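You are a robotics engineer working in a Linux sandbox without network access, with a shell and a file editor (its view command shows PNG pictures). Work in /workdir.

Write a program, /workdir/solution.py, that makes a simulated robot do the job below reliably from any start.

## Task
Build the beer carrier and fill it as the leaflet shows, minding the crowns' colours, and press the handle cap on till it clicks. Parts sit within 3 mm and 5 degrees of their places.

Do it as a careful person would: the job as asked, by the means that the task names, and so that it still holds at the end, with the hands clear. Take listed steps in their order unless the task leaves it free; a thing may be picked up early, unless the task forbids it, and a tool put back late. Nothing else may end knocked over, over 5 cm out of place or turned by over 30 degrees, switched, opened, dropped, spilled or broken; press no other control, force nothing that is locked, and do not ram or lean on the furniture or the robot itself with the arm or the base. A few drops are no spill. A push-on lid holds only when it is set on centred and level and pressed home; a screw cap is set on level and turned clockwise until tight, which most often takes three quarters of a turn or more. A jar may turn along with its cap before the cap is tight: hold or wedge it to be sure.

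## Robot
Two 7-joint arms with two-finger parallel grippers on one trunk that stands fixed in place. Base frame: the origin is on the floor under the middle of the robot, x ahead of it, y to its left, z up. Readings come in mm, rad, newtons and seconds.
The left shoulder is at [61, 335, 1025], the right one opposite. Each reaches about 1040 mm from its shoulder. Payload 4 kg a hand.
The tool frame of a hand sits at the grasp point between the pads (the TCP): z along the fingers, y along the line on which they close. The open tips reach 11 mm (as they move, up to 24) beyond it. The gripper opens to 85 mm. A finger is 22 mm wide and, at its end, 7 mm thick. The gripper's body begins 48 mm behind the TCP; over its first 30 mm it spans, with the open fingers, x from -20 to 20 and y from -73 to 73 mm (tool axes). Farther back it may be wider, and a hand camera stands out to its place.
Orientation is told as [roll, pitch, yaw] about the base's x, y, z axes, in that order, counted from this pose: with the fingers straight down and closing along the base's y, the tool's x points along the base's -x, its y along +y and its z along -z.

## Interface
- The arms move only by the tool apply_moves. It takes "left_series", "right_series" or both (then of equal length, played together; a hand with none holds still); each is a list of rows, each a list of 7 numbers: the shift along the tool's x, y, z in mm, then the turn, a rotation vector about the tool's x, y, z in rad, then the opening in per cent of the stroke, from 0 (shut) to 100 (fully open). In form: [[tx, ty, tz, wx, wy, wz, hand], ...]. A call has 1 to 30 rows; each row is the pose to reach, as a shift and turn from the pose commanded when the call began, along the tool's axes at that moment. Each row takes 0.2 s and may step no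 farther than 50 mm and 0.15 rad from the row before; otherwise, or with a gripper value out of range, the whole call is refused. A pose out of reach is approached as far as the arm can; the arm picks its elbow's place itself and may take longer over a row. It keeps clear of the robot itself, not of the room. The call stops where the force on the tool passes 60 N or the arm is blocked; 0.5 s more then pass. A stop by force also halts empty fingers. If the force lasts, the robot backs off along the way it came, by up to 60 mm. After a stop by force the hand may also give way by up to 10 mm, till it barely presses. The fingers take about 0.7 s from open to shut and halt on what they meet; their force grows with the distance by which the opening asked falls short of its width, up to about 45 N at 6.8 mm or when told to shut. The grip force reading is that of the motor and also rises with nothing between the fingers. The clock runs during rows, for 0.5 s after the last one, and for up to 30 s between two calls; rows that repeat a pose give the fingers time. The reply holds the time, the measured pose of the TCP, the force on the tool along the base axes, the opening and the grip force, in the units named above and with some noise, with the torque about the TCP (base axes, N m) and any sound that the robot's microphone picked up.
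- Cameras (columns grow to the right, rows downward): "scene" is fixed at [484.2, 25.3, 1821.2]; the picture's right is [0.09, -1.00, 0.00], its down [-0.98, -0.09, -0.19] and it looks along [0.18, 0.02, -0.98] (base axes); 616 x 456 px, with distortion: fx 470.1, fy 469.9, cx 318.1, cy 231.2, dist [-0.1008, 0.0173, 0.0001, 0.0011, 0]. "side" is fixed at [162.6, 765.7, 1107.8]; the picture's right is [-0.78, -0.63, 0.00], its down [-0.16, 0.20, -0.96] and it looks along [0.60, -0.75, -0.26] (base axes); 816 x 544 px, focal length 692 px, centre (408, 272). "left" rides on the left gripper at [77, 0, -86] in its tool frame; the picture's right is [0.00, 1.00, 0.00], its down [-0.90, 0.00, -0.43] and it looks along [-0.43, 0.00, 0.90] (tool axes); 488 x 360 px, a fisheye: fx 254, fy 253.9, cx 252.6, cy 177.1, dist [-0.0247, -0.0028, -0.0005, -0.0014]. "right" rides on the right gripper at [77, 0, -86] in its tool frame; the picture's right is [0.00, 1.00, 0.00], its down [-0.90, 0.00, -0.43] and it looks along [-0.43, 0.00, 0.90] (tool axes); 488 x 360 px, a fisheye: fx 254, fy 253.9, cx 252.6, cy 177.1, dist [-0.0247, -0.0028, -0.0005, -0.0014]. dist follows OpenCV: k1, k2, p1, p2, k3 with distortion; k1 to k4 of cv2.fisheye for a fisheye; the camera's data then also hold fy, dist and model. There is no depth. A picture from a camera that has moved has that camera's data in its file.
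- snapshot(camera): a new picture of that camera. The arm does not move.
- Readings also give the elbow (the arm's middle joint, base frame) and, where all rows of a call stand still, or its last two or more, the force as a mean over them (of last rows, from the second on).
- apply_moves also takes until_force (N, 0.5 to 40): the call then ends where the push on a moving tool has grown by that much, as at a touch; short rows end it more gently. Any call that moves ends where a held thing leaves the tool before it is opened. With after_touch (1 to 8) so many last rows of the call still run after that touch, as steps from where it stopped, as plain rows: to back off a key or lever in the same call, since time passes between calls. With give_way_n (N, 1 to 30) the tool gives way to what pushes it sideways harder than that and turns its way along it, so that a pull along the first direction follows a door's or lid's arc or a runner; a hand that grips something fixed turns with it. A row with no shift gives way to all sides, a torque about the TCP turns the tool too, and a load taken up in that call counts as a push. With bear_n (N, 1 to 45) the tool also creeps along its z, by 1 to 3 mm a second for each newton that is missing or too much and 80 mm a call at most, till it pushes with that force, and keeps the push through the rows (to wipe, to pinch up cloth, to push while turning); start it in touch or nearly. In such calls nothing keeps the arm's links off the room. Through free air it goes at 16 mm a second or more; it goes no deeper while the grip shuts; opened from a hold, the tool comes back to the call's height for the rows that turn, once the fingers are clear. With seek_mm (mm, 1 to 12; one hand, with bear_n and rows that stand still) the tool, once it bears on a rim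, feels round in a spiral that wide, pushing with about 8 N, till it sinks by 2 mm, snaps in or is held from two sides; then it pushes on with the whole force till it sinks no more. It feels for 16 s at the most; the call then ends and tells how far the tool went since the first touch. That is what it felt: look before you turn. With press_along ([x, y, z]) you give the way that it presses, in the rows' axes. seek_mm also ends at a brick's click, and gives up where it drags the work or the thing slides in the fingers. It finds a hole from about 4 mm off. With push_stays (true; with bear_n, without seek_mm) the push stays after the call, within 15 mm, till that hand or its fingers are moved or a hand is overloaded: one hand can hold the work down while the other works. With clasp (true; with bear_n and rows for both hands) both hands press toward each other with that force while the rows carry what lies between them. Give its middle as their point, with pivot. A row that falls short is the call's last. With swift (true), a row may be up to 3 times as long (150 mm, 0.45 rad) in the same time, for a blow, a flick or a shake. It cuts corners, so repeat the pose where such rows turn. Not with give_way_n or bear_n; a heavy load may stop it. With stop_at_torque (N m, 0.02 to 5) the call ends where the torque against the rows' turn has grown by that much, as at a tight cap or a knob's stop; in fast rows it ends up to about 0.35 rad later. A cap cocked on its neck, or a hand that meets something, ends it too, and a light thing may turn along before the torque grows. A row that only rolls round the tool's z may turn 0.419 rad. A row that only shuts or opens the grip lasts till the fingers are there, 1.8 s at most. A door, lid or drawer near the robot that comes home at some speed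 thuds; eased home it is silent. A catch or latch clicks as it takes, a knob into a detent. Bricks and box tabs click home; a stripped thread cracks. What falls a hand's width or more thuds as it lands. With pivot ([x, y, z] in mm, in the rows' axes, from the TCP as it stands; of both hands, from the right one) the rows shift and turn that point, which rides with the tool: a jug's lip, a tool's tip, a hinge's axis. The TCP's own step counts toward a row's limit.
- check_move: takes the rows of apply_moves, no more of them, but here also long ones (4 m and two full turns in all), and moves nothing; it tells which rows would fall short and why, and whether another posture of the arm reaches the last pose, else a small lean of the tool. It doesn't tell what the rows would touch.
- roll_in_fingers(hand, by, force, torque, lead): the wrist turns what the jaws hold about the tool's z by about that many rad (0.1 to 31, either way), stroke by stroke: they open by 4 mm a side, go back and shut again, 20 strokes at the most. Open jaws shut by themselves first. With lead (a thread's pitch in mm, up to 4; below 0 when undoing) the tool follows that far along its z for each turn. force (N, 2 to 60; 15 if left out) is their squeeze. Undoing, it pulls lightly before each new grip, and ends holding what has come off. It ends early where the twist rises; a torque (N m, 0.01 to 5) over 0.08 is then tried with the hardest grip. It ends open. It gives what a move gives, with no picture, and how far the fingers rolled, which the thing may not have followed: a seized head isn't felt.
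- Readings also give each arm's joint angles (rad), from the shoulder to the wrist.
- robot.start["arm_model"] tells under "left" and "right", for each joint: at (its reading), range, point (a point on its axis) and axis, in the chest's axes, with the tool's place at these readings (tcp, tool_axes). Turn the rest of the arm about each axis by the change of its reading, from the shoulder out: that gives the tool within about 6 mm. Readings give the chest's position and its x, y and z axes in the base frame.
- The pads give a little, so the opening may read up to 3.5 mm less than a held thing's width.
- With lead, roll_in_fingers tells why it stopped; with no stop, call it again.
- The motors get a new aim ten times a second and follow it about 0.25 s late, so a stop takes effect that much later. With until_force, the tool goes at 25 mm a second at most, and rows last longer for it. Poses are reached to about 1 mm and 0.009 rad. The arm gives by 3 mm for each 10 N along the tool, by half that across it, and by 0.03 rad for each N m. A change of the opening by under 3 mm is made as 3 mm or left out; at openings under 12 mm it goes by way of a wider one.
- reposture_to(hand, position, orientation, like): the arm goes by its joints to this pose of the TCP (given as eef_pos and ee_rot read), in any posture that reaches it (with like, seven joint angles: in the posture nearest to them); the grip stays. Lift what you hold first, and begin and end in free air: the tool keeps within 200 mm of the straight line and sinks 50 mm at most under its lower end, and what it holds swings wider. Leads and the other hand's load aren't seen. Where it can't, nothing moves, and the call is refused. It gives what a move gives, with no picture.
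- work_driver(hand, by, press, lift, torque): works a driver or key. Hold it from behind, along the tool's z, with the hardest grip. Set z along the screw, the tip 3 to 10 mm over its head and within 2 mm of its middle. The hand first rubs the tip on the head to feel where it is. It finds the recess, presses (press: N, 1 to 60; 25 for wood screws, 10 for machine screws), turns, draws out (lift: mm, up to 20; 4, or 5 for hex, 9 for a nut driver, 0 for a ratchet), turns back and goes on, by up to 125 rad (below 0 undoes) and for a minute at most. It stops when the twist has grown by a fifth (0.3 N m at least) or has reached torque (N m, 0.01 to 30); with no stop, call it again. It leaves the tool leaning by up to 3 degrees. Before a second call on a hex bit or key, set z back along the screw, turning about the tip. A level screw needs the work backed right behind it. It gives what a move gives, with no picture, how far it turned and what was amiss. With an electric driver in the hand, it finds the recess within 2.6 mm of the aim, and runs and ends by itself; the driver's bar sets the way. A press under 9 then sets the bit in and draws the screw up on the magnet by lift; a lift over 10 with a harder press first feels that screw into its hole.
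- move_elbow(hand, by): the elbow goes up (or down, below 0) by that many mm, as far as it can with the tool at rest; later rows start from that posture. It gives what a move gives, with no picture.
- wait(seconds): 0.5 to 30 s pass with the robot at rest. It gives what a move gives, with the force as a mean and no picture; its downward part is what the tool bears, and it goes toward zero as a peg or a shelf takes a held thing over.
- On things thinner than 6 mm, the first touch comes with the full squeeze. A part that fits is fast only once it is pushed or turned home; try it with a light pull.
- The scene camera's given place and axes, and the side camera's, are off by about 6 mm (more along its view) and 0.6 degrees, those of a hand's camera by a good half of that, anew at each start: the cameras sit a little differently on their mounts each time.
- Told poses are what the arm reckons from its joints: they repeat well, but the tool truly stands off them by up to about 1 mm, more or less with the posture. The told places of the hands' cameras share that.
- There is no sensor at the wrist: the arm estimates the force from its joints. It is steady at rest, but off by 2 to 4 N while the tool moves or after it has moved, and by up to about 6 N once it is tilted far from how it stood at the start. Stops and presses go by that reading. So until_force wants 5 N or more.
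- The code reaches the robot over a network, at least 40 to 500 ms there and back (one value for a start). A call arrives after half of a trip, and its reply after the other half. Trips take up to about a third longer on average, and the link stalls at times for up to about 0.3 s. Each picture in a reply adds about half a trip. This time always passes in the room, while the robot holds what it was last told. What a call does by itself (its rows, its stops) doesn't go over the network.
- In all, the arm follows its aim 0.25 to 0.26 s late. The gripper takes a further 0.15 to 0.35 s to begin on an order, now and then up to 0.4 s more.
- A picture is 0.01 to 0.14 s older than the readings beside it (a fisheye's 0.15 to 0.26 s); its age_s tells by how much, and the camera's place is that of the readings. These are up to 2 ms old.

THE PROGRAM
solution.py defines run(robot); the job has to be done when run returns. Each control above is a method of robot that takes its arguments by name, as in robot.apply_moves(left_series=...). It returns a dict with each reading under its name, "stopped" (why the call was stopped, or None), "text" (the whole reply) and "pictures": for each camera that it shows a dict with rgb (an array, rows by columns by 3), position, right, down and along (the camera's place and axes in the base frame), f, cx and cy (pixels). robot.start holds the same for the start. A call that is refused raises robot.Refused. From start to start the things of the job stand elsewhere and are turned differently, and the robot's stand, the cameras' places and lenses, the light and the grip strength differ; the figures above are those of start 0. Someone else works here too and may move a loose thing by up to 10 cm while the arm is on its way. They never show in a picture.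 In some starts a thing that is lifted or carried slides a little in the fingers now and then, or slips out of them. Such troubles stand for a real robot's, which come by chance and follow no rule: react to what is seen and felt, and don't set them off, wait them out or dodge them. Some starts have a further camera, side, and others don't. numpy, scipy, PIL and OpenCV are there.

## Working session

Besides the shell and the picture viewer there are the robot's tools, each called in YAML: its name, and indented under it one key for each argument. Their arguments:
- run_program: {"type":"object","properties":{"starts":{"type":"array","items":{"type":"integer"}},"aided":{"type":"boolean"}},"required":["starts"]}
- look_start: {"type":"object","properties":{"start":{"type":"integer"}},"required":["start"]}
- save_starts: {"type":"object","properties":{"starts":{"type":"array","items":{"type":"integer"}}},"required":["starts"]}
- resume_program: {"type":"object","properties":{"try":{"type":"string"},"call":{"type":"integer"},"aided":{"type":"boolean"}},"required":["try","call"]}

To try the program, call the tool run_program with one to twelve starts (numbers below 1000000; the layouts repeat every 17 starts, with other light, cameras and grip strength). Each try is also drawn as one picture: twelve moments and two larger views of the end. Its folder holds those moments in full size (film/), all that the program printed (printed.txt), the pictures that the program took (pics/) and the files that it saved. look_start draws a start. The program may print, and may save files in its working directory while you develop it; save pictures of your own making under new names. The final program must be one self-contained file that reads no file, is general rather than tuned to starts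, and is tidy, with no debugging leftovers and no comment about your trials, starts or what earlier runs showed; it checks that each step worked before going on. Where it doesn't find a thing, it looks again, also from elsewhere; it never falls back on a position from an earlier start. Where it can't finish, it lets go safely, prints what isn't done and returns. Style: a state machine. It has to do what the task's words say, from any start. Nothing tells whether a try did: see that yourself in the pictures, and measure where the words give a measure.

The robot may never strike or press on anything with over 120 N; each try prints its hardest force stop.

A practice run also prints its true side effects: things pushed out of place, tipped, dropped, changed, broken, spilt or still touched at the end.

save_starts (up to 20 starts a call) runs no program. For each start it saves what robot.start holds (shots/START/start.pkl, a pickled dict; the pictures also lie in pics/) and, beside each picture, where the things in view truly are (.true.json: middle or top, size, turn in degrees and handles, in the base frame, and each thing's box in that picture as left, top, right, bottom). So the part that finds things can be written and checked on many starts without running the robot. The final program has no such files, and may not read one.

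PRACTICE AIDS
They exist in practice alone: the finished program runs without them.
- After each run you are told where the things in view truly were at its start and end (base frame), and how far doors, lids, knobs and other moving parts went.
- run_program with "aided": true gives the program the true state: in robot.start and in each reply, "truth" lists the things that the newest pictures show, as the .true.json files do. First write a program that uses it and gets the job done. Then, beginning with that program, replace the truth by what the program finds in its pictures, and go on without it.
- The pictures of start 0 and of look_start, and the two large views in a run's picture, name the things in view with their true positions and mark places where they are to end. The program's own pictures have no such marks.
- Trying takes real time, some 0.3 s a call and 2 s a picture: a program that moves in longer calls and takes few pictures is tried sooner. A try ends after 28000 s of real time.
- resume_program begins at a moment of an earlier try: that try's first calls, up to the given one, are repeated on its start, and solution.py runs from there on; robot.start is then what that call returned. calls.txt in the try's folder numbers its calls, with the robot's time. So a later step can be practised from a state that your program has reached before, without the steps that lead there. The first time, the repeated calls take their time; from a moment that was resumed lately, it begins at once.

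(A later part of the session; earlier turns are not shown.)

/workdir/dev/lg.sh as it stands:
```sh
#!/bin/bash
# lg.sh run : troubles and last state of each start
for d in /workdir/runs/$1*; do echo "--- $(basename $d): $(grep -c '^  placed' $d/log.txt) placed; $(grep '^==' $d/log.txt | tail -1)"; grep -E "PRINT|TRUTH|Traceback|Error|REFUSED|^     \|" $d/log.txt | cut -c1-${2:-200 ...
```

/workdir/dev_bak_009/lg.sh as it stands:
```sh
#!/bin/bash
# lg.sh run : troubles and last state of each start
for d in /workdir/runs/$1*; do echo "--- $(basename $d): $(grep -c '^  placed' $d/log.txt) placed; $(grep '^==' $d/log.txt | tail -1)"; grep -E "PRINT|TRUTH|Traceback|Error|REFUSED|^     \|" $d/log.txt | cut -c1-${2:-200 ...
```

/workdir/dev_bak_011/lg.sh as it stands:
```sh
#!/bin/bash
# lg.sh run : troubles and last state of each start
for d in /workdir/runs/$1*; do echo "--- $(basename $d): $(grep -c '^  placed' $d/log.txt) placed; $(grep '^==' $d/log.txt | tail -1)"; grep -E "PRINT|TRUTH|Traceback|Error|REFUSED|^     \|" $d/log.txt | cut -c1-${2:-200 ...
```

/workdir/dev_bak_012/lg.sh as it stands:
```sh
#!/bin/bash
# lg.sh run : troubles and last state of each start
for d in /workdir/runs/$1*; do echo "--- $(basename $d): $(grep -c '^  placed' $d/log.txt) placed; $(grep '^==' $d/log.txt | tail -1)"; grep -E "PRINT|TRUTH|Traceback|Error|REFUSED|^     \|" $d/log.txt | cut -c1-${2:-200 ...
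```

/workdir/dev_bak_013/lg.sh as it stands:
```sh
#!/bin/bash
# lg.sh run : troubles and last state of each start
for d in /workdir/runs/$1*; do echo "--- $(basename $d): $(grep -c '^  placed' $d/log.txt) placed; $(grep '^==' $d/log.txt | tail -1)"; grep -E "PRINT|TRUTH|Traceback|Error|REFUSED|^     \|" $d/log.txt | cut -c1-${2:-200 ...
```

run_program:
  starts: [21,24]
  aided: true

```text
start 21: the program ran to its end; ended at 1577 s after 658 calls; force stops 0; side effects: none; picture: runs/013_start21/film.png
truly, at the start (base frame, mm): carrier floor middle [660.0, 44.0, 752.0], turned -81.0 degrees; end panel middle [709.0, 464.0, 872.0], turned 2.0 degrees; end panel middle [711.0, 422.0, 872.0], turned 2.0 degrees; side rail middle [713.0, 380.0, 779.0], turned 2.0 degrees; side rail middle [714.0, 341.0, 779.0], turned 2.0 degrees; long divider middle [716.0, 302.0, 779.0], turned 2.0 degrees; cross divider middle [718.0, 263.0, 779.0], turned 2.0 degrees; cross divider middle [719.0, 224.0, 779.0], turned 2.0 degrees; locking peg middle [617.0, -174.0, 772.0], turned -89.0 degrees; locking peg middle [618.0, -226.0, 772.0], turned -89.0 degrees; locking peg middle [619.0, -278.0, 772.0], turned -89.0 degrees; locking peg middle [620.0, -330.0, 772.0], turned -89.0 degrees; stout beer bottle middle [706.0, -188.0, 834.0], turned -139.0 degrees; pale beer bottle middle [707.0, -278.0, 834.0], turned -114.0 degrees; amber beer bottle middle [708.0, -368.0, 834.0], turned -89.0 degrees; pale beer bottle middle [794.0, -187.0, 834.0], turned -64.0 degrees
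truly, at the end (base frame, mm): carrier floor middle [581.0, 27.0, 752.0], turned -90.0 degrees; end panel middle [580.0, 129.0, 863.0], turned 0.0 degrees; end panel middle [580.0, -73.0, 864.0], turned 0.0 degrees; side rail middle [648.0, 28.0, 810.0], turned -90.0 degrees; side rail middle [514.0, 28.0, 810.0], turned -90.0 degrees; long divider middle [581.0, 27.0, 810.0], turned -90.0 degrees; cross divider middle [581.0, 60.0, 810.0], turned 0.0 degrees; cross divider middle [581.0, -6.0, 810.0], turned 0.0 degrees; locking peg middle [545.0, -86.0, 768.0], turned -90.0 degrees; locking peg middle [617.0, 140.0, 768.0], turned -91.0 degrees; locking peg middle [617.0, -86.0, 768.0], turned -90.0 degrees; locking peg middle [545.0, 140.0, 768.0], turned -90.0 degrees; stout beer bottle middle [615.0, 27.0, 849.0], turned -100.0 degrees; pale beer bottle middle [615.0, 93.0, 849.0], turned -34.0 degrees; amber beer bottle middle [615.0, -38.0, 849.0], turned -47.0 degrees; pale beer bottle middle [547.0, -38.0, 849.0], turned -106.0 degrees
done 21 of 21

start 24: the program ran to its end; ended at 1595 s after 744 calls; force stops 0; side effects: none; picture: runs/013_start24/film.png
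truly, at the start (base frame, mm): carrier floor middle [672.0, 23.0, 752.0], turned -92.0 degrees; end panel middle [692.0, 450.0, 872.0], turned 7.0 degrees; end panel middle [698.0, 409.0, 872.0], turned 7.0 degrees; side rail middle [703.0, 367.0, 779.0], turned 7.0 degrees; side rail middle [708.0, 328.0, 779.0], turned 7.0 degrees; long divider middle [713.0, 290.0, 779.0], turned 7.0 degrees; cross divider middle [718.0, 251.0, 779.0], turned 7.0 degrees; cross divider middle [724.0, 212.0, 779.0], turned 7.0 degrees; locking peg middle [629.0, -174.0, 772.0], turned -95.0 degrees; locking peg middle [625.0, -225.0, 772.0], turned -95.0 degrees; locking peg middle [620.0, -277.0, 772.0], turned -95.0 degrees; locking peg middle [616.0, -329.0, 772.0], turned -95.0 degrees; stout beer bottle middle [716.0, -196.0, 834.0], turned -145.0 degrees; pale beer bottle middle [708.0, -286.0, 834.0], turned -120.0 degrees; amber beer bottle middle [700.0, -375.0, 834.0], turned -95.0 degrees; pale beer bottle middle [803.0, -204.0, 834.0], turned -70.0 degrees
truly, at the end (base frame, mm): carrier floor middle [600.0, 16.0, 752.0], turned -90.0 degrees; end panel middle [600.0, -85.0, 863.0], turned 0.0 degrees; end panel middle [600.0, 119.0, 863.0], turned 0.0 degrees; side rail middle [667.0, 17.0, 810.0], turned -90.0 degrees; side rail middle [533.0, 17.0, 810.0], turned -90.0 degrees; long divider middle [600.0, 16.0, 810.0], turned -90.0 degrees; cross divider middle [601.0, -16.0, 810.0], turned 0.0 degrees; cross divider middle [601.0, 50.0, 810.0], turned 0.0 degrees; locking peg middle [636.0, -97.0, 768.0], turned -90.0 degrees; locking peg middle [635.0, 130.0, 768.0], turned -90.0 degrees; locking peg middle [564.0, -97.0, 768.0], turned -90.0 degrees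; locking peg middle [564.0, 130.0, 768.0], turned -90.0 degrees; stout beer bottle middle [635.0, 18.0, 849.0], turned -101.0 degrees; pale beer bottle middle [567.0, -49.0, 849.0], turned -14.0 degrees; amber beer bottle middle [634.0, -49.0, 849.0], turned -69.0 degrees; pale beer bottle middle [634.0, 81.0, 849.0], turned 1.0 degrees
set_floor: the floor is not where it was
check: the yellow bottle of the far row is 3.2 mm short of its seat
check: the yellow bottle of the far row is 3.4 mm short of its seat
thread: the handle does not go through
thread: the handle does not go through
carry: the left arm can't get there
done 21 of 21
```

```bash
cd /workdir/dev; ./lg.sh 013 220 30; head -1 ../runs/013_start24/log.txt; grep -n "cpu [0-9]*$" ../runs/013_start2*/log.txt | head
```

```text
--- 013_start21: 20 placed; == inspect @647 t1547 handle cap
  TRUTH #57 pale beer bottle at [794.0, -187.0, 834.0] off [ 1. -3.  1.] yaw -64.0 tilt 0
  TRUTH #62 amber beer bottle at [708.0, -368.0, 834.0] off [-4.  1. -0.] yaw -89.0 tilt 0
  TRUTH #79 pale beer bottle at [794.0, -187.0, 834.0] off [ 2. -3. -0.] yaw -64.0 tilt 0
  #85 reposture_to REFUSED it found no way there; nothing moved
  TRUTH #99 cross divider at [719.0, 224.0, 779.0] off [-4.  1. -0.] yaw 2.0 tilt 0 ; pale beer bottle at [794.0, -187.0, 834.0] off [ 2. -3. -0.] yaw -64.0 tilt 0 ; side rail at [713.0, 380.0, 779.0] off [-4.  1. -0.] y
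  TRUTH #139 cross divider at [719.0, 224.0, 779.0] off [-3.  1. -0.] yaw 2.0 tilt 0 ; pale beer bottle at [794.0, -187.0, 834.0] off [ 2. -3. -0.] yaw -64.0 tilt 0
  TRUTH #178 cross divider at [719.0, 224.0, 779.0] off [-3.  1. -0.] yaw 2.0 tilt 0 ; pale beer bottle at [707.0, -278.0, 834.0] off [-3. -3.  0.] yaw -114.0 tilt 0 ; stout beer bottle at [706.0, -188.0, 834.0] off [-2.
  TRUTH #204 cross divider at [719.0, 224.0, 779.0] off [-3.  1. -0.] yaw 2.0 tilt 0
  #256 reposture_to REFUSED it found no way there; nothing moved
  #273 reposture_to REFUSED it found no way there; nothing moved
  #274 reposture_to REFUSED it found no way there; nothing moved
  #276 reposture_to REFUSED it found no way there; nothing moved
  #278 reposture_to REFUSED it found no way there; nothing moved
  TRUTH #415 end panel at [581.0, 129.0, 863.0] off [-3.  7. -0.] yaw 0.0 tilt 0
  TRUTH #429 pale beer bottle at [794.0, -187.0, 834.0] off [ 1. -4.  1.] yaw -64.0 tilt 0
  TRUTH #455 pale beer bottle at [616.0, 93.0, 849.0] off [ 2. -2. -3.] yaw -35.0 tilt 0 ; pale beer bottle at [794.0, -187.0, 834.0] off [ 1. -4.  1.] yaw -64.0 tilt 0
  TRUTH #459 pale beer bottle at [616.0, 93.0, 849.0] off [ 2. -2. -3.] yaw -35.0 tilt 0
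  TRUTH #484 pale beer bottle at [794.0, -187.0, 834.0] off [ 2. -5.  1.] yaw -64.0 tilt 0
  TRUTH #511 pale beer bottle at [794.0, -187.0, 834.0] off [ 2. -4.  1.] yaw -64.0 tilt 0
  TRUTH #538 pale beer bottle at [794.0, -187.0, 834.0] off [ 2. -5.  0.] yaw -64.0 tilt 0
  TRUTH #616 locking peg at [545.0, 140.0, 768.0] off [-1.  4. -0.] yaw -90.0 tilt 0 ; locking peg at [617.0, 140.0, 768.0] off [-1.  4. -1.] yaw -91.0 tilt 0 ; pale beer bottle at [547.0, -38.0, 849.0] off [-1.  4.  0.]
  TRUTH #624 end panel at [580.0, -76.0, 864.0] off [-1.  5.  1.] yaw 0.0 tilt 1 ; end panel at [580.0, 127.0, 864.0] off [-1.  4.  1.] yaw 0.0 tilt 1 ; locking peg at [545.0, 140.0, 768.0] off [-1.  4. -0.] yaw -90.0 ti
  TRUTH #632 amber beer bottle at [615.0, -38.0, 849.0] off [1. 5. 0.] yaw -47.0 tilt 0 ; pale beer bottle at [547.0, -38.0, 849.0] off [-1.  6.  0.] yaw -106.0 tilt 0
     | heard: snap
--- 013_start24: 23 placed; == inspect @733 t1566 handle cap
  TRUTH #19 carrier floor at [568.0, 72.0, 752.0] off [-30.  54.   0.] yaw -91.0 tilt 0
PRINT set_floor: the floor is not where it was
  TRUTH #72 locking peg at [629.0, -174.0, 772.0] off [-0. -4.  1.] yaw -95.0 tilt 0 ; pale beer bottle at [803.0, -204.0, 834.0] off [-1. -4.  1.] yaw -70.0 tilt 0 ; stout beer bottle at [716.0, -196.0, 834.0] off [-0. 
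  TRUTH #77 amber beer bottle at [700.0, -375.0, 834.0] off [-4.  4. -2.] yaw -95.0 tilt 0 ; pale beer bottle at [708.0, -286.0, 834.0] off [-2.  3. -2.] yaw -120.0 tilt 0 ; pale beer bottle at [803.0, -204.0, 834.0] off
  TRUTH #94 locking peg at [629.0, -174.0, 772.0] off [-0. -4. -1.] yaw -95.0 tilt 0 ; pale beer bottle at [708.0, -286.0, 834.0] off [-1. -4. -1.] yaw -120.0 tilt 0 ; stout beer bottle at [716.0, -196.0, 834.0] off [-2.
  TRUTH #107 locking peg at [629.0, -174.0, 772.0] off [-0. -4. -1.] yaw -95.0 tilt 0 ; locking peg at [765.0, 31.0, 764.0] off [ 1. -4. -0.] yaw -75.0 tilt 0 ; pale beer bottle at [708.0, -286.0, 834.0] off [-1. -4. -1.
  TRUTH #151 locking peg at [629.0, -174.0, 772.0] off [-0. -4. -1.] yaw -95.0 tilt 0 ; locking peg at [765.0, 31.0, 764.0] off [ 1. -4. -0.] yaw -75.0 tilt 0 ; pale beer bottle at [708.0, -286.0, 834.0] off [-1. -4. -1.
  TRUTH #190 locking peg at [765.0, 31.0, 764.0] off [ 1. -4. -0.] yaw -75.0 tilt 0 ; pale beer bottle at [708.0, -286.0, 834.0] off [-3. -3.  0.] yaw -120.0 tilt 0 ; side rail at [703.0, 367.0, 779.0] off [-3.  1. -1.] 
  TRUTH #214 locking peg at [765.0, 31.0, 764.0] off [ 1. -4. -0.] yaw -75.0 tilt 0 ; pale beer bottle at [708.0, -286.0, 834.0] off [-3. -3.  0.] yaw -120.0 tilt 0 ; side rail at [703.0, 367.0, 779.0] off [-3.  1. -1.] 
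  TRUTH #270 pale beer bottle at [708.0, -286.0, 834.0] off [-3. -3.  0.] yaw -120.0 tilt 0 ; side rail at [703.0, 367.0, 779.0] off [-3.  1. -1.] yaw 7.0 tilt 0 ; stout beer bottle at [716.0, -196.0, 834.0] off [-3. -2.
  TRUTH #294 pale beer bottle at [708.0, -286.0, 834.0] off [-3. -3.  0.] yaw -120.0 tilt 0 ; stout beer bottle at [716.0, -196.0, 834.0] off [-3. -2.  0.] yaw -145.0 tilt 0
  TRUTH #357 locking peg at [635.0, 130.0, 768.0] off [-2.  2. -2.] yaw -91.0 tilt 0 ; pale beer bottle at [708.0, -286.0, 834.0] off [-3. -3.  0.] yaw -120.0 tilt 0 ; stout beer bottle at [716.0, -196.0, 834.0] off [-3.
  TRUTH #364 locking peg at [564.0, 130.0, 768.0] off [-1.  3. -2.] yaw -90.0 tilt 0 ; locking peg at [635.0, 130.0, 768.0] off [-2.  2. -2.] yaw -91.0 tilt 0 ; pale beer bottle at [708.0, -286.0, 834.0] off [-3. -3.  0.
  TRUTH #382 locking peg at [635.0, 130.0, 768.0] off [-2.  2. -2.] yaw -91.0 tilt 0 ; pale beer bottle at [708.0, -286.0, 834.0] off [-3. -3.  0.] yaw -120.0 tilt 0 ; stout beer bottle at [716.0, -196.0, 834.0] off [-3.
  TRUTH #409 pale beer bottle at [708.0, -286.0, 834.0] off [-3. -3.  0.] yaw -120.0 tilt 0 ; stout beer bottle at [716.0, -196.0, 834.0] off [-3. -2.  0.] yaw -145.0 tilt 0
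  TRUTH #414 end panel at [600.0, 118.0, 863.0] off [-2.  5. -1.] yaw 0.0 tilt 0 ; pale beer bottle at [708.0, -286.0, 834.0] off [-3. -3.  0.] yaw -120.0 tilt 0 ; stout beer bottle at [716.0, -196.0, 834.0] off [-3. -2.
  TRUTH #422 pale beer bottle at [708.0, -286.0, 834.0] off [-3. -3.  0.] yaw -120.0 tilt 0 ; stout beer bottle at [716.0, -196.0, 834.0] off [-3. -2.  0.] yaw -145.0 tilt 0
  TRUTH #428 pale beer bottle at [708.0, -286.0, 834.0] off [ 1. -4.  0.] yaw -120.0 tilt 0 ; pale beer bottle at [803.0, -204.0, 834.0] off [-0. -4. -0.] yaw -70.0 tilt 0 ; stout beer bottle at [716.0, -196.0, 834.0] of
  TRUTH #442 cross divider at [601.0, -17.0, 810.0] off [ 2. -3. -1.] yaw 0.0 tilt 0 ; cross divider at [601.0, 49.0, 810.0] off [ 2. -2. -1.] yaw 0.0 tilt 0 ; locking peg at [564.0, -97.0, 768.0] off [ 1. -3. -2.] yaw -
  TRUTH #447 cross divider at [601.0, 49.0, 810.0] off [ 2. -3. -1.] yaw 0.0 tilt 0 ; locking peg at [636.0, -97.0, 768.0] off [ 1. -3. -1.] yaw -90.0 tilt 0 ; pale beer bottle at [708.0, -286.0, 834.0] off [ 1. -4.  0.]
  TRUTH #455 locking peg at [564.0, -97.0, 768.0] off [ 2. -3. -1.] yaw -90.0 tilt 0 ; locking peg at [636.0, -97.0, 768.0] off [ 2. -4. -1.] yaw -90.0 tilt 0 ; pale beer bottle at [634.0, 82.0, 849.0] off [ 2. -3. -4.] 
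PRINT check: the yellow bottle of the far row is 3.2 mm short of its seat
  TRUTH #459 cross divider at [601.0, -17.0, 810.0] off [ 3. -2. -1.] yaw 0.0 tilt 0 ; locking peg at [564.0, -97.0, 768.0] off [ 2. -4. -1.] yaw -90.0 tilt 0 ; locking peg at [636.0, -97.0, 768.0] off [ 2. -4. -1.] yaw 
PRINT check: the yellow bottle of the far row is 3.4 mm short of its seat
  #468 reposture_to REFUSED it found no way there; nothing moved
  #470 reposture_to REFUSED it found no way there; nothing moved
  #472 reposture_to REFUSED it found no way there; nothing moved
  #474 reposture_to REFUSED it found no way there; nothing moved
  TRUTH #480 cross divider at [601.0, -17.0, 810.0] off [ 3. -2. -1.] yaw 0.0 tilt 0 ; cross divider at [601.0, 49.0, 810.0] off [ 3. -2. -1.] yaw 0.0 tilt 0 ; end panel at [600.0, 118.0, 863.0] off [ 2. -2. -2.] yaw 0.0
  TRUTH #485 cross divider at [601.0, -17.0, 810.0] off [ 3. -2. -0.] yaw 0.0 tilt 0 ; locking peg at [564.0, -97.0, 768.0] off [ 1. -3. -1.] yaw -90.0 tilt 0 ; locking peg at [636.0, -97.0, 768.0] off [ 1. -3. -1.] yaw 
cwd /workdir/runs/013_start24
```

View /workdir/runs/013_start24/film.png

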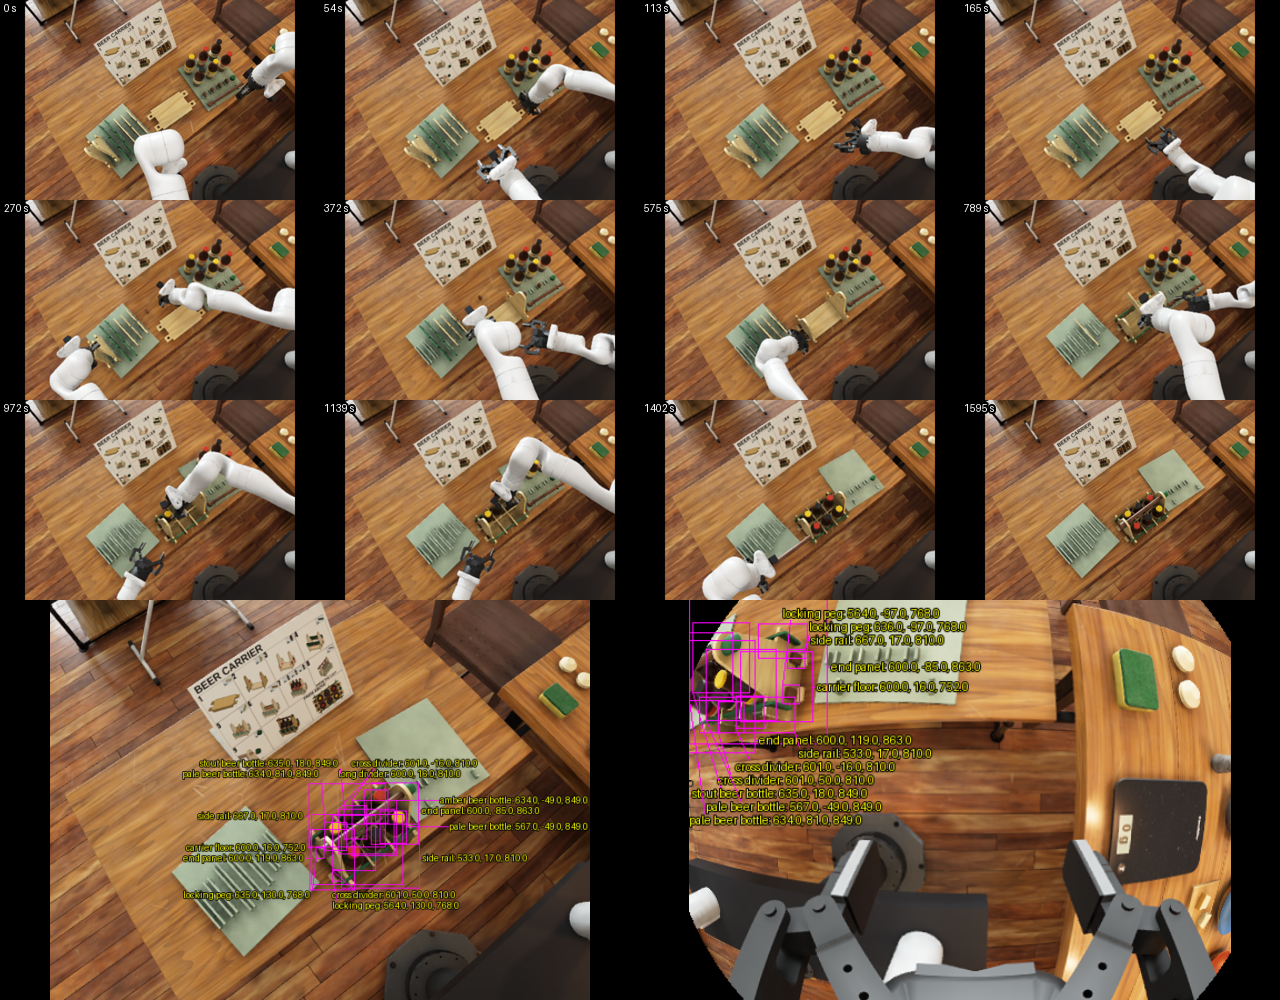

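```bash
cd /workdir/dev; L=../runs/013_start24/log.txt; grep -E "mounts|final" $L ../runs/013_start21/log.txt | cut -c1-600; awk '/== fetch.*handle$/,0' $L | grep -v TRUTH | cut -c1-210 | head -110
```

```text
../runs/013_start24/log.txt:  mounts [-2.5 -1.6 -7.2 | -0.5 -0.1 -0.3] [-2.3 0.4 -2.9 | -0.1 0.0 0.1] floor [598.63  17.02 740.97] rpy [-0.02  0.04 -0.03]
../runs/013_start24/log.txt:  final end[-0.1 -0.5 -0.1] end[-0.3  0.6  0.1] peg[-0.1 -0.4 -0. ] peg[-0.1 -0.1 -0. ] peg[ 0.   0.2 -0. ] peg[-0.   0.2 -0. ] sid[ 0.  -0.2  0. ] sid[ 0.2 -0.1  0. ] cro[ 0.  -0.2  0.1] cro[ 0.  -0.2  0.1] lon[ 0.1 -0.   0. ] bot[ 0.  -1.8 -0.2] bot[0.8 1.1 0. ] bot[-1.6 -0.2  0. ] bot[ 0.  -1.1 -0.1] bot[ 1.3 -0.6  0.1] bot[ 0.1 -0.6 -0. ] han[-0.1  0.1 -0.1] cap[-0.2  0.4 -0.1]
../runs/013_start21/log.txt:  mounts [-2.1 -2.3 -2.9 | -0.2 0.3 -0.0] [0.4 3.5 5.0 | -0.1 0.1 0.1] floor [580.79  26.76 740.57] rpy [-0.02  0.05 -0.2 ]
../runs/013_start21/log.txt:  final end[-0.3 -0.6 -0.1] end[-0.2  0.3  0.1] peg[ 0.1 -0.4  0. ] peg[-0.1 -0.2 -0. ] peg[0.1 0.1 0. ] peg[-0.1  0.1 -0. ] sid[0.1 0.  0. ] sid[-0.   0.3  0.1] cro[ 0.1 -0.2  0.1] cro[ 0.1 -0.   0. ] lon[0.2 0.  0. ] bot[ 0.5 -0.6 -0. ] bot[-0.2 -0.5  0.1] bot[ 0.   0.9 -0.1] bot[ 0.9 -0.4 -0.1] bot[0.7 0.2 0.1] bot[ 0.2 -0.1  0. ] han[-0.1 -0.1 -0.1] cap[-0.1  0.2 -0.3]
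== fetch @634 t1362 handle
  #635 apply l t1369 [467.8 155.1 905.5] F [0.0, -1.3, 0.5] M [0.16, -0.25, -0.07] gap 44.5 rows 2 [0. 0. 0.]  
  #636 repos r t1371 [ 573.4  -59.6 1025.1] F [-0.3, -2.0, 0.9] M [0.3, -0.08, 0.04] gap 49.2   
  #637 repos r t1373 [ 369.7 -430.6 1100.6] F [-0.7, 0.6, 1.5] M [-0.06, -0.11, 0.12] gap 49.2   
  #638 repos l t1378 [ 432.9   77.2 1006.9] F [0.8, -1.3, -0.1] M [0.0, -0.25, -0.21] gap 44.5   
  #639 repos l t1383 [ 392.9  -77.7 1047.9] F [1.2, -1.8, 3.4] M [0.26, 0.08, 0.0] gap 44.5   
  #640 repos l t1386 [ 568.  -154.   827.8] F [0.1, -0.7, 0.8] M [0.09, -0.2, -0.12] gap 44.5   
  FIT 0642_84 mat moved [1.6 -4.6 1.7 | 0.0 -0.1 0.0] 0.94/174 ; handle moved [5.5 2.7 1.6 | 0.1 -0.6 0.3] 0.89/96 cpu 0.4
  #643 apply l t1390 [ 570.5 -160.   779.3] F [-0.7, -0.2, 3.1] M [0.04, -0.23, 0.03] gap 44.5 rows 9 [ 5.4 -2.8 48.4] {'until_force': 12} 
  #644 apply l t1392 [ 570.5 -160.   779.4] F [-0.5, 0.4, 3.2] M [0.05, -0.24, -0.03] gap 29.5 rows 2 [0. 0. 0.]  
  #645 apply l t1394 [ 570.3 -160.1  824.5] F [0.5, -1.6, -1.3] M [0.26, -0.1, 0.0] gap 29.5 rows 6 [  0.3  -0.1 -45. ] {'until_force': 30} 
== carry @645 t1394 handle
  #646 repos l t1399 [ 421.  -159.  1064.6] F [1.0, -0.2, -0.5] M [0.1, -0.07, -0.1] gap 29.5   
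  #647 repos l t1402 [ 538.   381.4 1033.2] F [1.3, -3.0, 0.2] M [0.5, -0.05, -0.17] gap 29.2   
  #648 repos l t1404 [598.6 381.2 972.3] F [0.1, -1.4, -0.5] M [0.18, -0.2, -0.03] gap 29.2   
== align @648 t1404 handle
  #649 apply r t1405 [ 370.1 -430.2 1100.7] F [0.0, 0.2, 0.1] M [0.06, -0.06, 0.09] gap 85.2 rows 2 [0. 0. 0.]  
  #650 repos r t1409 [ 435.  -178.6 1063.2] F [0.3, -2.7, 0.1] M [0.41, -0.08, 0.34] gap 85.2   
  #651 repos r t1414 [501.   72.7 967. ] F [1.3, -3.1, 2.2] M [0.26, 0.19, 0.48] gap 85.2   
  FIT 0654_85 floor moved [1.3 -0.9 -0.9 | 0.0 -0.1 -0.0] 0.00/0 0.94/896 ; handle moved [0.8 0.3 -0.6 | -0.0 -5.0 -0.1] 0.93/73 0.90/143 cpu 2.5
  err floor [ 0.4 -0.5 -0.4]
  #655 apply l t1419 [599.7 380.  971.8] F [1.4, 0.6, 0.9] M [-0.05, 0.0, -0.18] gap 29.2 rows 3 [ 0.3 -1.3  1.5] {'until_force': 10} 
== thread @655 t1419 handle
  #656 apply l t1421 [599.4 355.2 971.4] F [1.3, 1.3, -0.5] M [0.34, 0.06, -0.03] gap 29.2 rows 30 [117.8  -0.1  10.3] {'until_force': 9} STOP stopped in row 10 (left hand): the force on the tool changed by as 
  short [ -0.04 217.57   0.28]
PRINT thread: the handle does not go through
== back_out @656 t1421 handle
  #657 apply l t1423 [599.6 379.4 971.2] F [0.8, -1.5, 0.1] M [0.25, -0.03, -0.16] gap 29.2 rows 6 [-25.3   0.   -2.2] {'until_force': 25} 
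== carry @657 t1423 handle
  #658 repos l t1424 [599.3 380.5 971.8] F [0.7, -0.2, 0.2] M [0.04, 0.06, -0.22] gap 29.2   
== align @658 t1424 handle
  #659 repos r t1427 [495.5 107.  965.1] F [2.7, -4.3, 0.7] M [0.43, 0.02, 0.66] gap 85.2   
  FIT 0662_86 floor moved [-2.3 0.8 0.2 | 0.0 0.0 0.1] 0.00/0 0.92/953 ; handle moved [-5.7 0.2 2.1 | 0.0 0.2 -0.0] 0.60/68 0.99/150 cpu 3.8
  err floor [ 2.7 -1.3 -0.6]
  #663 apply l t1433 [596.6 375.8 973.8] F [1.5, -0.1, 0.5] M [0.18, 0.02, -0.05] gap 29.2 rows 2 [ 5.2  3.  -2. ] {'until_force': 10} 
== thread @663 t1433 handle
  #664 apply l t1436 [596.6 355.6 974.6] F [-0.5, 2.5, -0.8] M [0.27, -0.23, -0.02] gap 29.2 rows 30 [117.8  -0.2   9.8] {'until_force': 9} STOP stopped in row 9 (left hand): the force on the tool changed by as
  short [  0.07 223.02   1.04]
PRINT thread: the handle does not go through
== back_out @664 t1436 handle
  #665 apply l t1437 [596.8 373.4 973.3] F [0.2, -1.8, -0.3] M [0.31, -0.13, 0.01] gap 29.2 rows 5 [-19.9   0.   -1.7] {'until_force': 25} 
== carry @665 t1437 handle
PRINT carry: the left arm can't get there
== choose @665 t1437 
== carry @665 t1437 handle, set on the table
  #666 repos l t1441 [ 596.6  373.1 1088.6] F [1.1, -0.5, -0.9] M [0.02, 0.05, 0.02] gap 29.2   
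  #667 repos l t1444 [737.6 167.  801.1] F [-0.6, -0.2, 0.5] M [0.15, -0.24, -0.06] gap 29.2   
== align @667 t1444 handle, set on the table
  #668 repos r t1447 [554.5  17.8 999.5] F [-0.4, -3.6, 1.2] M [0.36, -0.08, 0.42] gap 85.2   
  #669 repos r t1450 [613.6 -70.9 972.5] F [-0.5, -1.4, 1.4] M [0.26, -0.09, 0.02] gap 85.2   
  FIT 0672_87 handle moved [-0.8 0.1 0.8 | -0.0 -0.2 0.2] 0.85/68 0.91/137 cpu 1.7
  #673 apply l t1454 [736.8 166.1 802.4] F [1.0, -0.8, -0.8] M [0.1, 0.0, -0.12] gap 29.2 rows 1 [ 0.9 -0.1 -0.8] {'until_force': 10} 
== lower @673 t1454 handle, set on the table
  #674 apply l t1458 [737.4 166.6 765.3] F [1.1, 0.1, 3.5] M [0.08, 0.07, -0.03] gap 29.2 rows 16 [-3.3  0.  38.4] {'until_force': 10} 
  short [ 0.04  0.23 -1.67]
  #675 apply l t1458 [737.3 166.6 765.4] F [1.6, 0.1, 1.9] M [0.04, 0.08, -0.03] gap 29.2 rows 1 [ 0.2 -0.  -1.8]  
== release @675 t1458 handle, set on the table
  #676 apply l t1460 [737.3 166.6 765.3] F [1.4, 0.1, 1.3] M [-0.05, 0.08, -0.03] gap 44.0 rows 2 [0. 0. 0.]  
  #677 apply l t1462 [737.3 170.2 810.7] F [-0.4, -0.5, 0.5] M [0.09, -0.13, -0.07] gap 44.0 rows 6 [ -0.  -0. -45.]  
== check @677 t1462 handle, set on the table
  FIT 0680_88 handle moved [0.2 -6.3 -0.5 | 0.1 -0.0 -0.3] 0.85/102 0.91/178 cpu 0.6
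  placed handle, set on the table [6.3 0.7 0.0 | 0.0 0.0 -0.3] floor [597.33  18.28 740.61] rpy [0.08 0.01 0.23]
== choose @680 t1463 
  plan handle left part 17 grip [0] margin 0.5 cost 2.2
== fetch @680 t1463 handle
  #681 repos l t1465 [737.1 166.4 815.4] F [0.8, 0.8, 2.2] M [-0.09, -0.06, -0.1] gap 44.0   
  FIT 0683_89 handle moved [0.7 -0.5 0.1 | 0.0 0.0 0.6] 0.91/100 cpu 0.2
  #684 apply l t1469 [736.9 165.7 764.8] F [-0.5, -0.4, 1.6] M [-0.11, -0.12, -0.01] gap 44.0 rows 9 [ 0.4  0.6 49.8] {'until_force': 12} 
  #685 apply l t1471 [736.9 165.7 764.8] F [-0.8, -0.3, 1.9] M [-0.1, -0.12, -0.01] gap 29.2 rows 2 [0. 0. 0.]  
  #686 apply l t1473 [736.9 165.5 810.7] F [0.3, -1.1, -1.1] M [0.18, 0.01, -0.03] gap 29.2 rows 6 [ -0.1   0.  -45. ] {'until_force': 30} 
== carry @686 t1473 handle
  #687 repos l t1475 [736.5 165.8 860. ] F [1.6, -0.6, 0.1] M [0.02, 0.13, -0.08] gap 29.2   
  #688 repos l t1477 [ 612.2  380.1 1040.6] F [0.0, -0.8, -1.5] M [0.05, -0.06, -0.02] gap 29.2   
  #689 repos l t1479 [598.4 380.4 972.3] F [0.6, -0.3, 0.1] M [0.2, -0.06, -0.05] gap 29.2   
== align @689 t1479 handle
  #690 repos r t1481 [ 578.8 -106.1 1022.7] F [-2.4, -1.8, 1.6] M [0.27, -0.06, -0.1] gap 85.2   
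  #691 repos r t1485 [ 499.1   72.2 1081.2] F [1.5, -3.5, 0.6] M [0.37, 0.03, 0.48] gap 85.2   
  #692 repos r t1487 [499.4  72.3 965.9] F [0.6, -4.2, 1.9] M [0.35, 0.17, 0.75] gap 85.2   
  FIT 0695_90 floor moved [1.6 -4.6 -0.1 | -0.0 0.0 -0.0] 0.00/0 0.96/893 ; handle moved [-2.0 0.4 1.5 | -0.1 -1.4 -0.1] 0.97/68 0.99/155 cpu 2.4
  err floor [ 1.1  2.4 -0.5]
  #696 apply l t1492 [600.3 373.6 972.8] F [1.7, 1.3, -0.6] M [-0.23, 0.15, -0.05] gap 29.2 rows 2 [ 6.6 -2.2 -1.8] {'until_force': 10} 
== thread @696 t1492 handle
  #697 apply l t1499 [600.6 256.3 973.1] F [1.9, 0.3, -0.6] M [0.15, 0.09, 0.01] gap 29.2 rows 30 [118.2  -0.2   3.2] {'until_force': 9} 
  #698 apply l t1504 [600.9 173.4 972.5] F [1.5, 1.4, -2.6] M [-0.08, 0.1, 0.09] gap 29.2 rows 21 [82.7 -0.1  2.3] {'until_force': 9} 
  short [-0.16 42.09 -0.35]
  #699 repos r t1506 [ 505.5 -101.9  992.5] F [1.1, -2.6, 1.7] M [0.28, 0.18, 0.26] gap 85.2   
  FIT 0702_91 floor moved [1.1 2.2 0.5 | 0.0 -0.1 0.0] 0.85/426 0.92/878 ; handle moved [3.1 0.3 -2.8 | -0.1 -1.1 -0.1] 0.90/68 0.88/137 cpu 5.5
  err floor [ 0.   0.2 -1. ]
  #703 apply l t1514 [601.2 177.9 970.8] F [1.6, -1.3, -0.6] M [0.09, 0.12, -0.11] gap 29.2 rows 1 [-5.3 -0.9  2. ]  
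  #704 apply l t1516 [601.4 135.5 971.1] F [-0.5, 1.3, -1.0] M [-0.14, -0.15, 0.1] gap 29.2 rows 11 [42.  -0.1  2. ] {'until_force': 9} 
  short [-0.26 -1.    0.53]
== choose @704 t1516 
  plan handle cap right part 18 grip [0] margin 2.5 cost 1.8
== fetch @704 t1516 handle cap
  #705 apply r t1518 [ 505.6 -101.5  992.4] F [1.1, -2.5, 1.5] M [0.28, 0.18, 0.26] gap 46.0 rows 2 [0. 0. 0.]  
  #706 repos r t1522 [ 559.2 -243.5  939.9] F [0.0, -2.4, 1.3] M [0.37, -0.01, 0.3] gap 46.0   
  #707 repos r t1525 [ 611.9 -385.   826.9] F [-1.9, -1.4, -0.3] M [0.27, -0.24, 0.21] gap 46.0   
  FIT 0709_92 mat moved [-0.6 0.5 -1.2 | 0.0 -0.0 -0.0] 0.96/136 ; cap moved [0.0 3.2 -1.3 | 0.0 -0.0 -0.2] 0.94/48 cpu 0.1
  #710 apply r t1529 [ 612.7 -381.4  776.2] F [0.1, 0.4, 2.1] M [0.15, -0.14, 0.17] gap 46.0 rows 9 [-2.8 -1.7 51.2] {'until_force': 12} 
  #711 apply r t1530 [ 612.5 -381.3  775.9] F [0.2, 0.3, 2.2] M [0.18, -0.15, 0.17] gap 29.5 rows 2 [0. 0. 0.]  
  #712 apply r t1533 [ 612.1 -381.6  821.3] F [1.2, 0.4, -0.7] M [0.13, 0.19, 0.19] gap 29.5 rows 6 [ -0.   -0.1 -45. ] {'until_force': 30} 
== carry @712 t1533 handle cap
  #713 repos r t1536 [ 606.7 -265.8  922.3] F [-1.1, -0.4, 3.0] M [-0.03, 0.0, -0.22] gap 29.5   
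  #714 repos r t1538 [ 600.7 -150.3  962.6] F [-3.2, -3.4, 4.1] M [-0.31, 0.09, -0.7] gap 29.5   
== align @714 t1538 handle cap
  FIT 0717_93 floor moved [0.0 0.6 -1.9 | -0.0 0.0 0.1] 0.92/178 0.87/526 ; cap moved [1.7 -0.4 -0.6 | 0.2 0.3 -0.0] 1.00/20 0.00/0 cpu 3.1
  err floor [ 0.  -0.4  0.9]
  #718 apply r t1543 [ 601.5 -149.1  963.4] F [-3.5, -2.6, 5.0] M [-0.63, -0.03, -0.67] gap 29.5 rows 1 [-0.1 -0.4  1.3] {'until_force': 10} 
== press_cap @718 t1543 handle cap
  #719 apply r t1547 [ 600.7 -121.5  963.1] F [-2.4, -3.2, 4.0] M [-0.28, 0.05, -0.57] gap 29.5 rows 18 [ 0.1 -0.1 27. ] {'until_force': 8} 
```

```bash
cd /workdir/dev; cat fv.py fc.py; grep -n "HANDLE\b\|HANDLE =\|HANDLE_Z" p3_models.py; sed -n 1,104p p3_models.py | grep -n -A6 "^HANDLE\|^PANEL ="
```

```text
"""python3 fv.py run tag... : redo the fit and draw it to v/a.png"""
import sys,glob
from harness import *
ims=[]
for tag in sys.argv[2:]:
    for f in sorted(glob.glob(f'/workdir/runs/{sys.argv[1]}*/fit/{int(tag):04d}_*.pkl'))[:1]:
        sc,views,bases,k=load(f); before=[b.pose for b in bases]; sc.calibrated=True; views=views[::-1] if sys.argv[1]<'013' and bases[-1].anchor and 'right' in bases[-1].anchor.name else views
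        try: sc.follow(views,*bases,**k)
        except Trouble as e: print(tag,e)
        print(tag,' ; '.join(f'{b.name} {fmt(offset(p@b.pivot,b.pose@b.pivot))} '+' '.join('%.2f/%d'%agreement([v],b.family,sc.things) for v in views) for b,p in zip(bases,before)))
        ims+=[draw(v,[t for b in bases for t in b.family],sc.things,2 if len(sys.argv)<5 else 1.3,label=f'{tag} {"LR"[views.index(v)%2]}') for v in views]
sheet(ims,'/workdir/v/a.png',2 if len(sys.argv)<5 else 3)
"""python3 fc.py run tag... : redo the fit and draw crops round the held part"""
import sys,glob
from harness import *
ims=[]
for tag in sys.argv[2:]:
    f=sorted(glob.glob(f'/workdir/runs/{sys.argv[1]}*/fit/{int(tag):04d}_*.pkl'))[0]
    sc,views,bases,k=load(f); before=[b.pose for b in bases]; sc.calibrated=True; views=views[::-1] if sys.argv[1]<'013' and bases[-1].anchor and 'right' in bases[-1].anchor.name else views
    try: sc.follow(views,*bases,**k)
    except Trouble as e: print(tag,e)
    print(tag,' ; '.join(f'{b.name} {fmt(offset(p@b.pivot,b.pose@b.pivot))} '+' '.join('%.2f/%d'%agreement([v],b.family,sc.things) for v in views) for b,p in zip(bases,before)))
    b=bases[-1]
    for v in views:
        px=v.project(apply(b.pose,b.solid.skin[:,:3])); px=px[v.shows(px)]
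        if not len(px): continue
        c=(px.min(0)+px.max(0))/2; r=max((px.max(0)-px.min(0)).max()/2+25,55); s=min(480/(2*r),5)
        im=np.pad(draw(v,[t for b_ in bases for t in b_.family],sc.things,s),((500,500),(500,500),(0,0))); x,y=(c*s+500).astype(int)
        im=im[y-240:y+240,x-240:x+240].copy(); cv2.putText(im,f'{tag} {"LR"[views.index(v)%2]}',(5,18),0,.6,(0,255,255),2); ims.append(im)
sheet(ims,'/workdir/v/a.png',4)
6:PANEL_Y, RAIL_X, CROSS_Y, BOARD_Z, HANDLE_Z = 101.2, 67.1, 33.1, 40.0, 222.0
24:    crown = [(25 * math.cos(a), HANDLE_Z + 25 * math.sin(a)) for a in np.radians(np.linspace(12.5, 90, 8))[:-1]]
26:    half = [(85, 0), (85, 100)] + slot + [(52, 100)] + crown + [(0, HANDLE_Z + 25)]
28:    return Solid([Prism(mirrored(half), -4.5, 4.5, ALONG_Y, holes + [circle(9.5, 0, HANDLE_Z)])])
98:HANDLE = Solid([Turned([(0, -22), (11, -22), (15, -18), (15, 0), (9, 0), (9, 227.5), (6.5, 231), (0, 231)], ALONG_X)])
91:PANEL = panel_solid()
92-RAIL = board_solid(244, (-PANEL_Y, PANEL_Y), (-CROSS_Y, CROSS_Y), 10.2)
93-CROSS_DIVIDER = board_solid(164, (-RAIL_X, RAIL_X), (0,))
94-LONG_DIVIDER = board_solid(191, (-CROSS_Y, CROSS_Y), ())
95-PEG = Solid([Prism(mirrored([(6, 0), (6, 19), (11, 19), (11, 47)]), -6, 6, ALONG_Y)], crisp=lambda x, y, z: z > 2)
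96-BOTTLE = Solid([Turned([(0, 0), (27.4, 0), (27.4, 104), (20.3, 122), (12.7, 141), (12.7, 162), (14.5, 162),
97-                        (14.1, 170), (0, 170)])], 8.0)
98:HANDLE = Solid([Turned([(0, -22), (11, -22), (15, -18), (15, 0), (9, 0), (9, 227.5), (6.5, 231), (0, 231)], ALONG_X)])
99-CAP = Solid([Turned([(0, 18), (9.5, 18), (10.2, 0), (15, 0), (15, 18.7), (11.4, 22.3), (0, 22.3)])])
100-RACK = tray_solid(300, [(0, y, long, gap, 14) for y, long, gap in
101-                        zip(RACK_ROWS, (126, 126, 135, 135, 115, 100, 100), (4.8, 4.8, 3.3, 3.3, 3.3, 3.3, 3.3))])
102-MAT = tray_solid(310, [(PEG_COLUMN, y, 26, 6.9, 16) for y in PEG_ROWS])
103-TABLE = Solid([block(330, 1280, -590, 660, 690, TABLE_Z), block(-200, 1000, -1200, -590, 0, 930)])
104-LEAFLET = Solid([Prism([(0, 0), (180, 0), (135, 275)], -260, 260, ALONG_Y)])
```

```bash
cd /workdir/dev; sed -i "s/; views=views\[::-1\] if sys.argv\[1\]<'013'.*$//" fv.py fc.py; OMP_NUM_THREADS=1 python fv.py 013_start24 654 662
```

```text
654 floor [1.3 -0.9 -0.9 | 0.0 -0.1 -0.0] 0.00/0 0.94/896 ; handle [0.8 0.3 -0.6 | -0.0 -5.0 -0.1] 0.93/73 0.90/143
662 floor [-2.3 0.8 0.2 | 0.0 0.0 0.1] 0.00/0 0.92/953 ; handle [-5.7 0.2 2.1 | 0.0 0.2 -0.0] 0.60/68 0.99/150
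```

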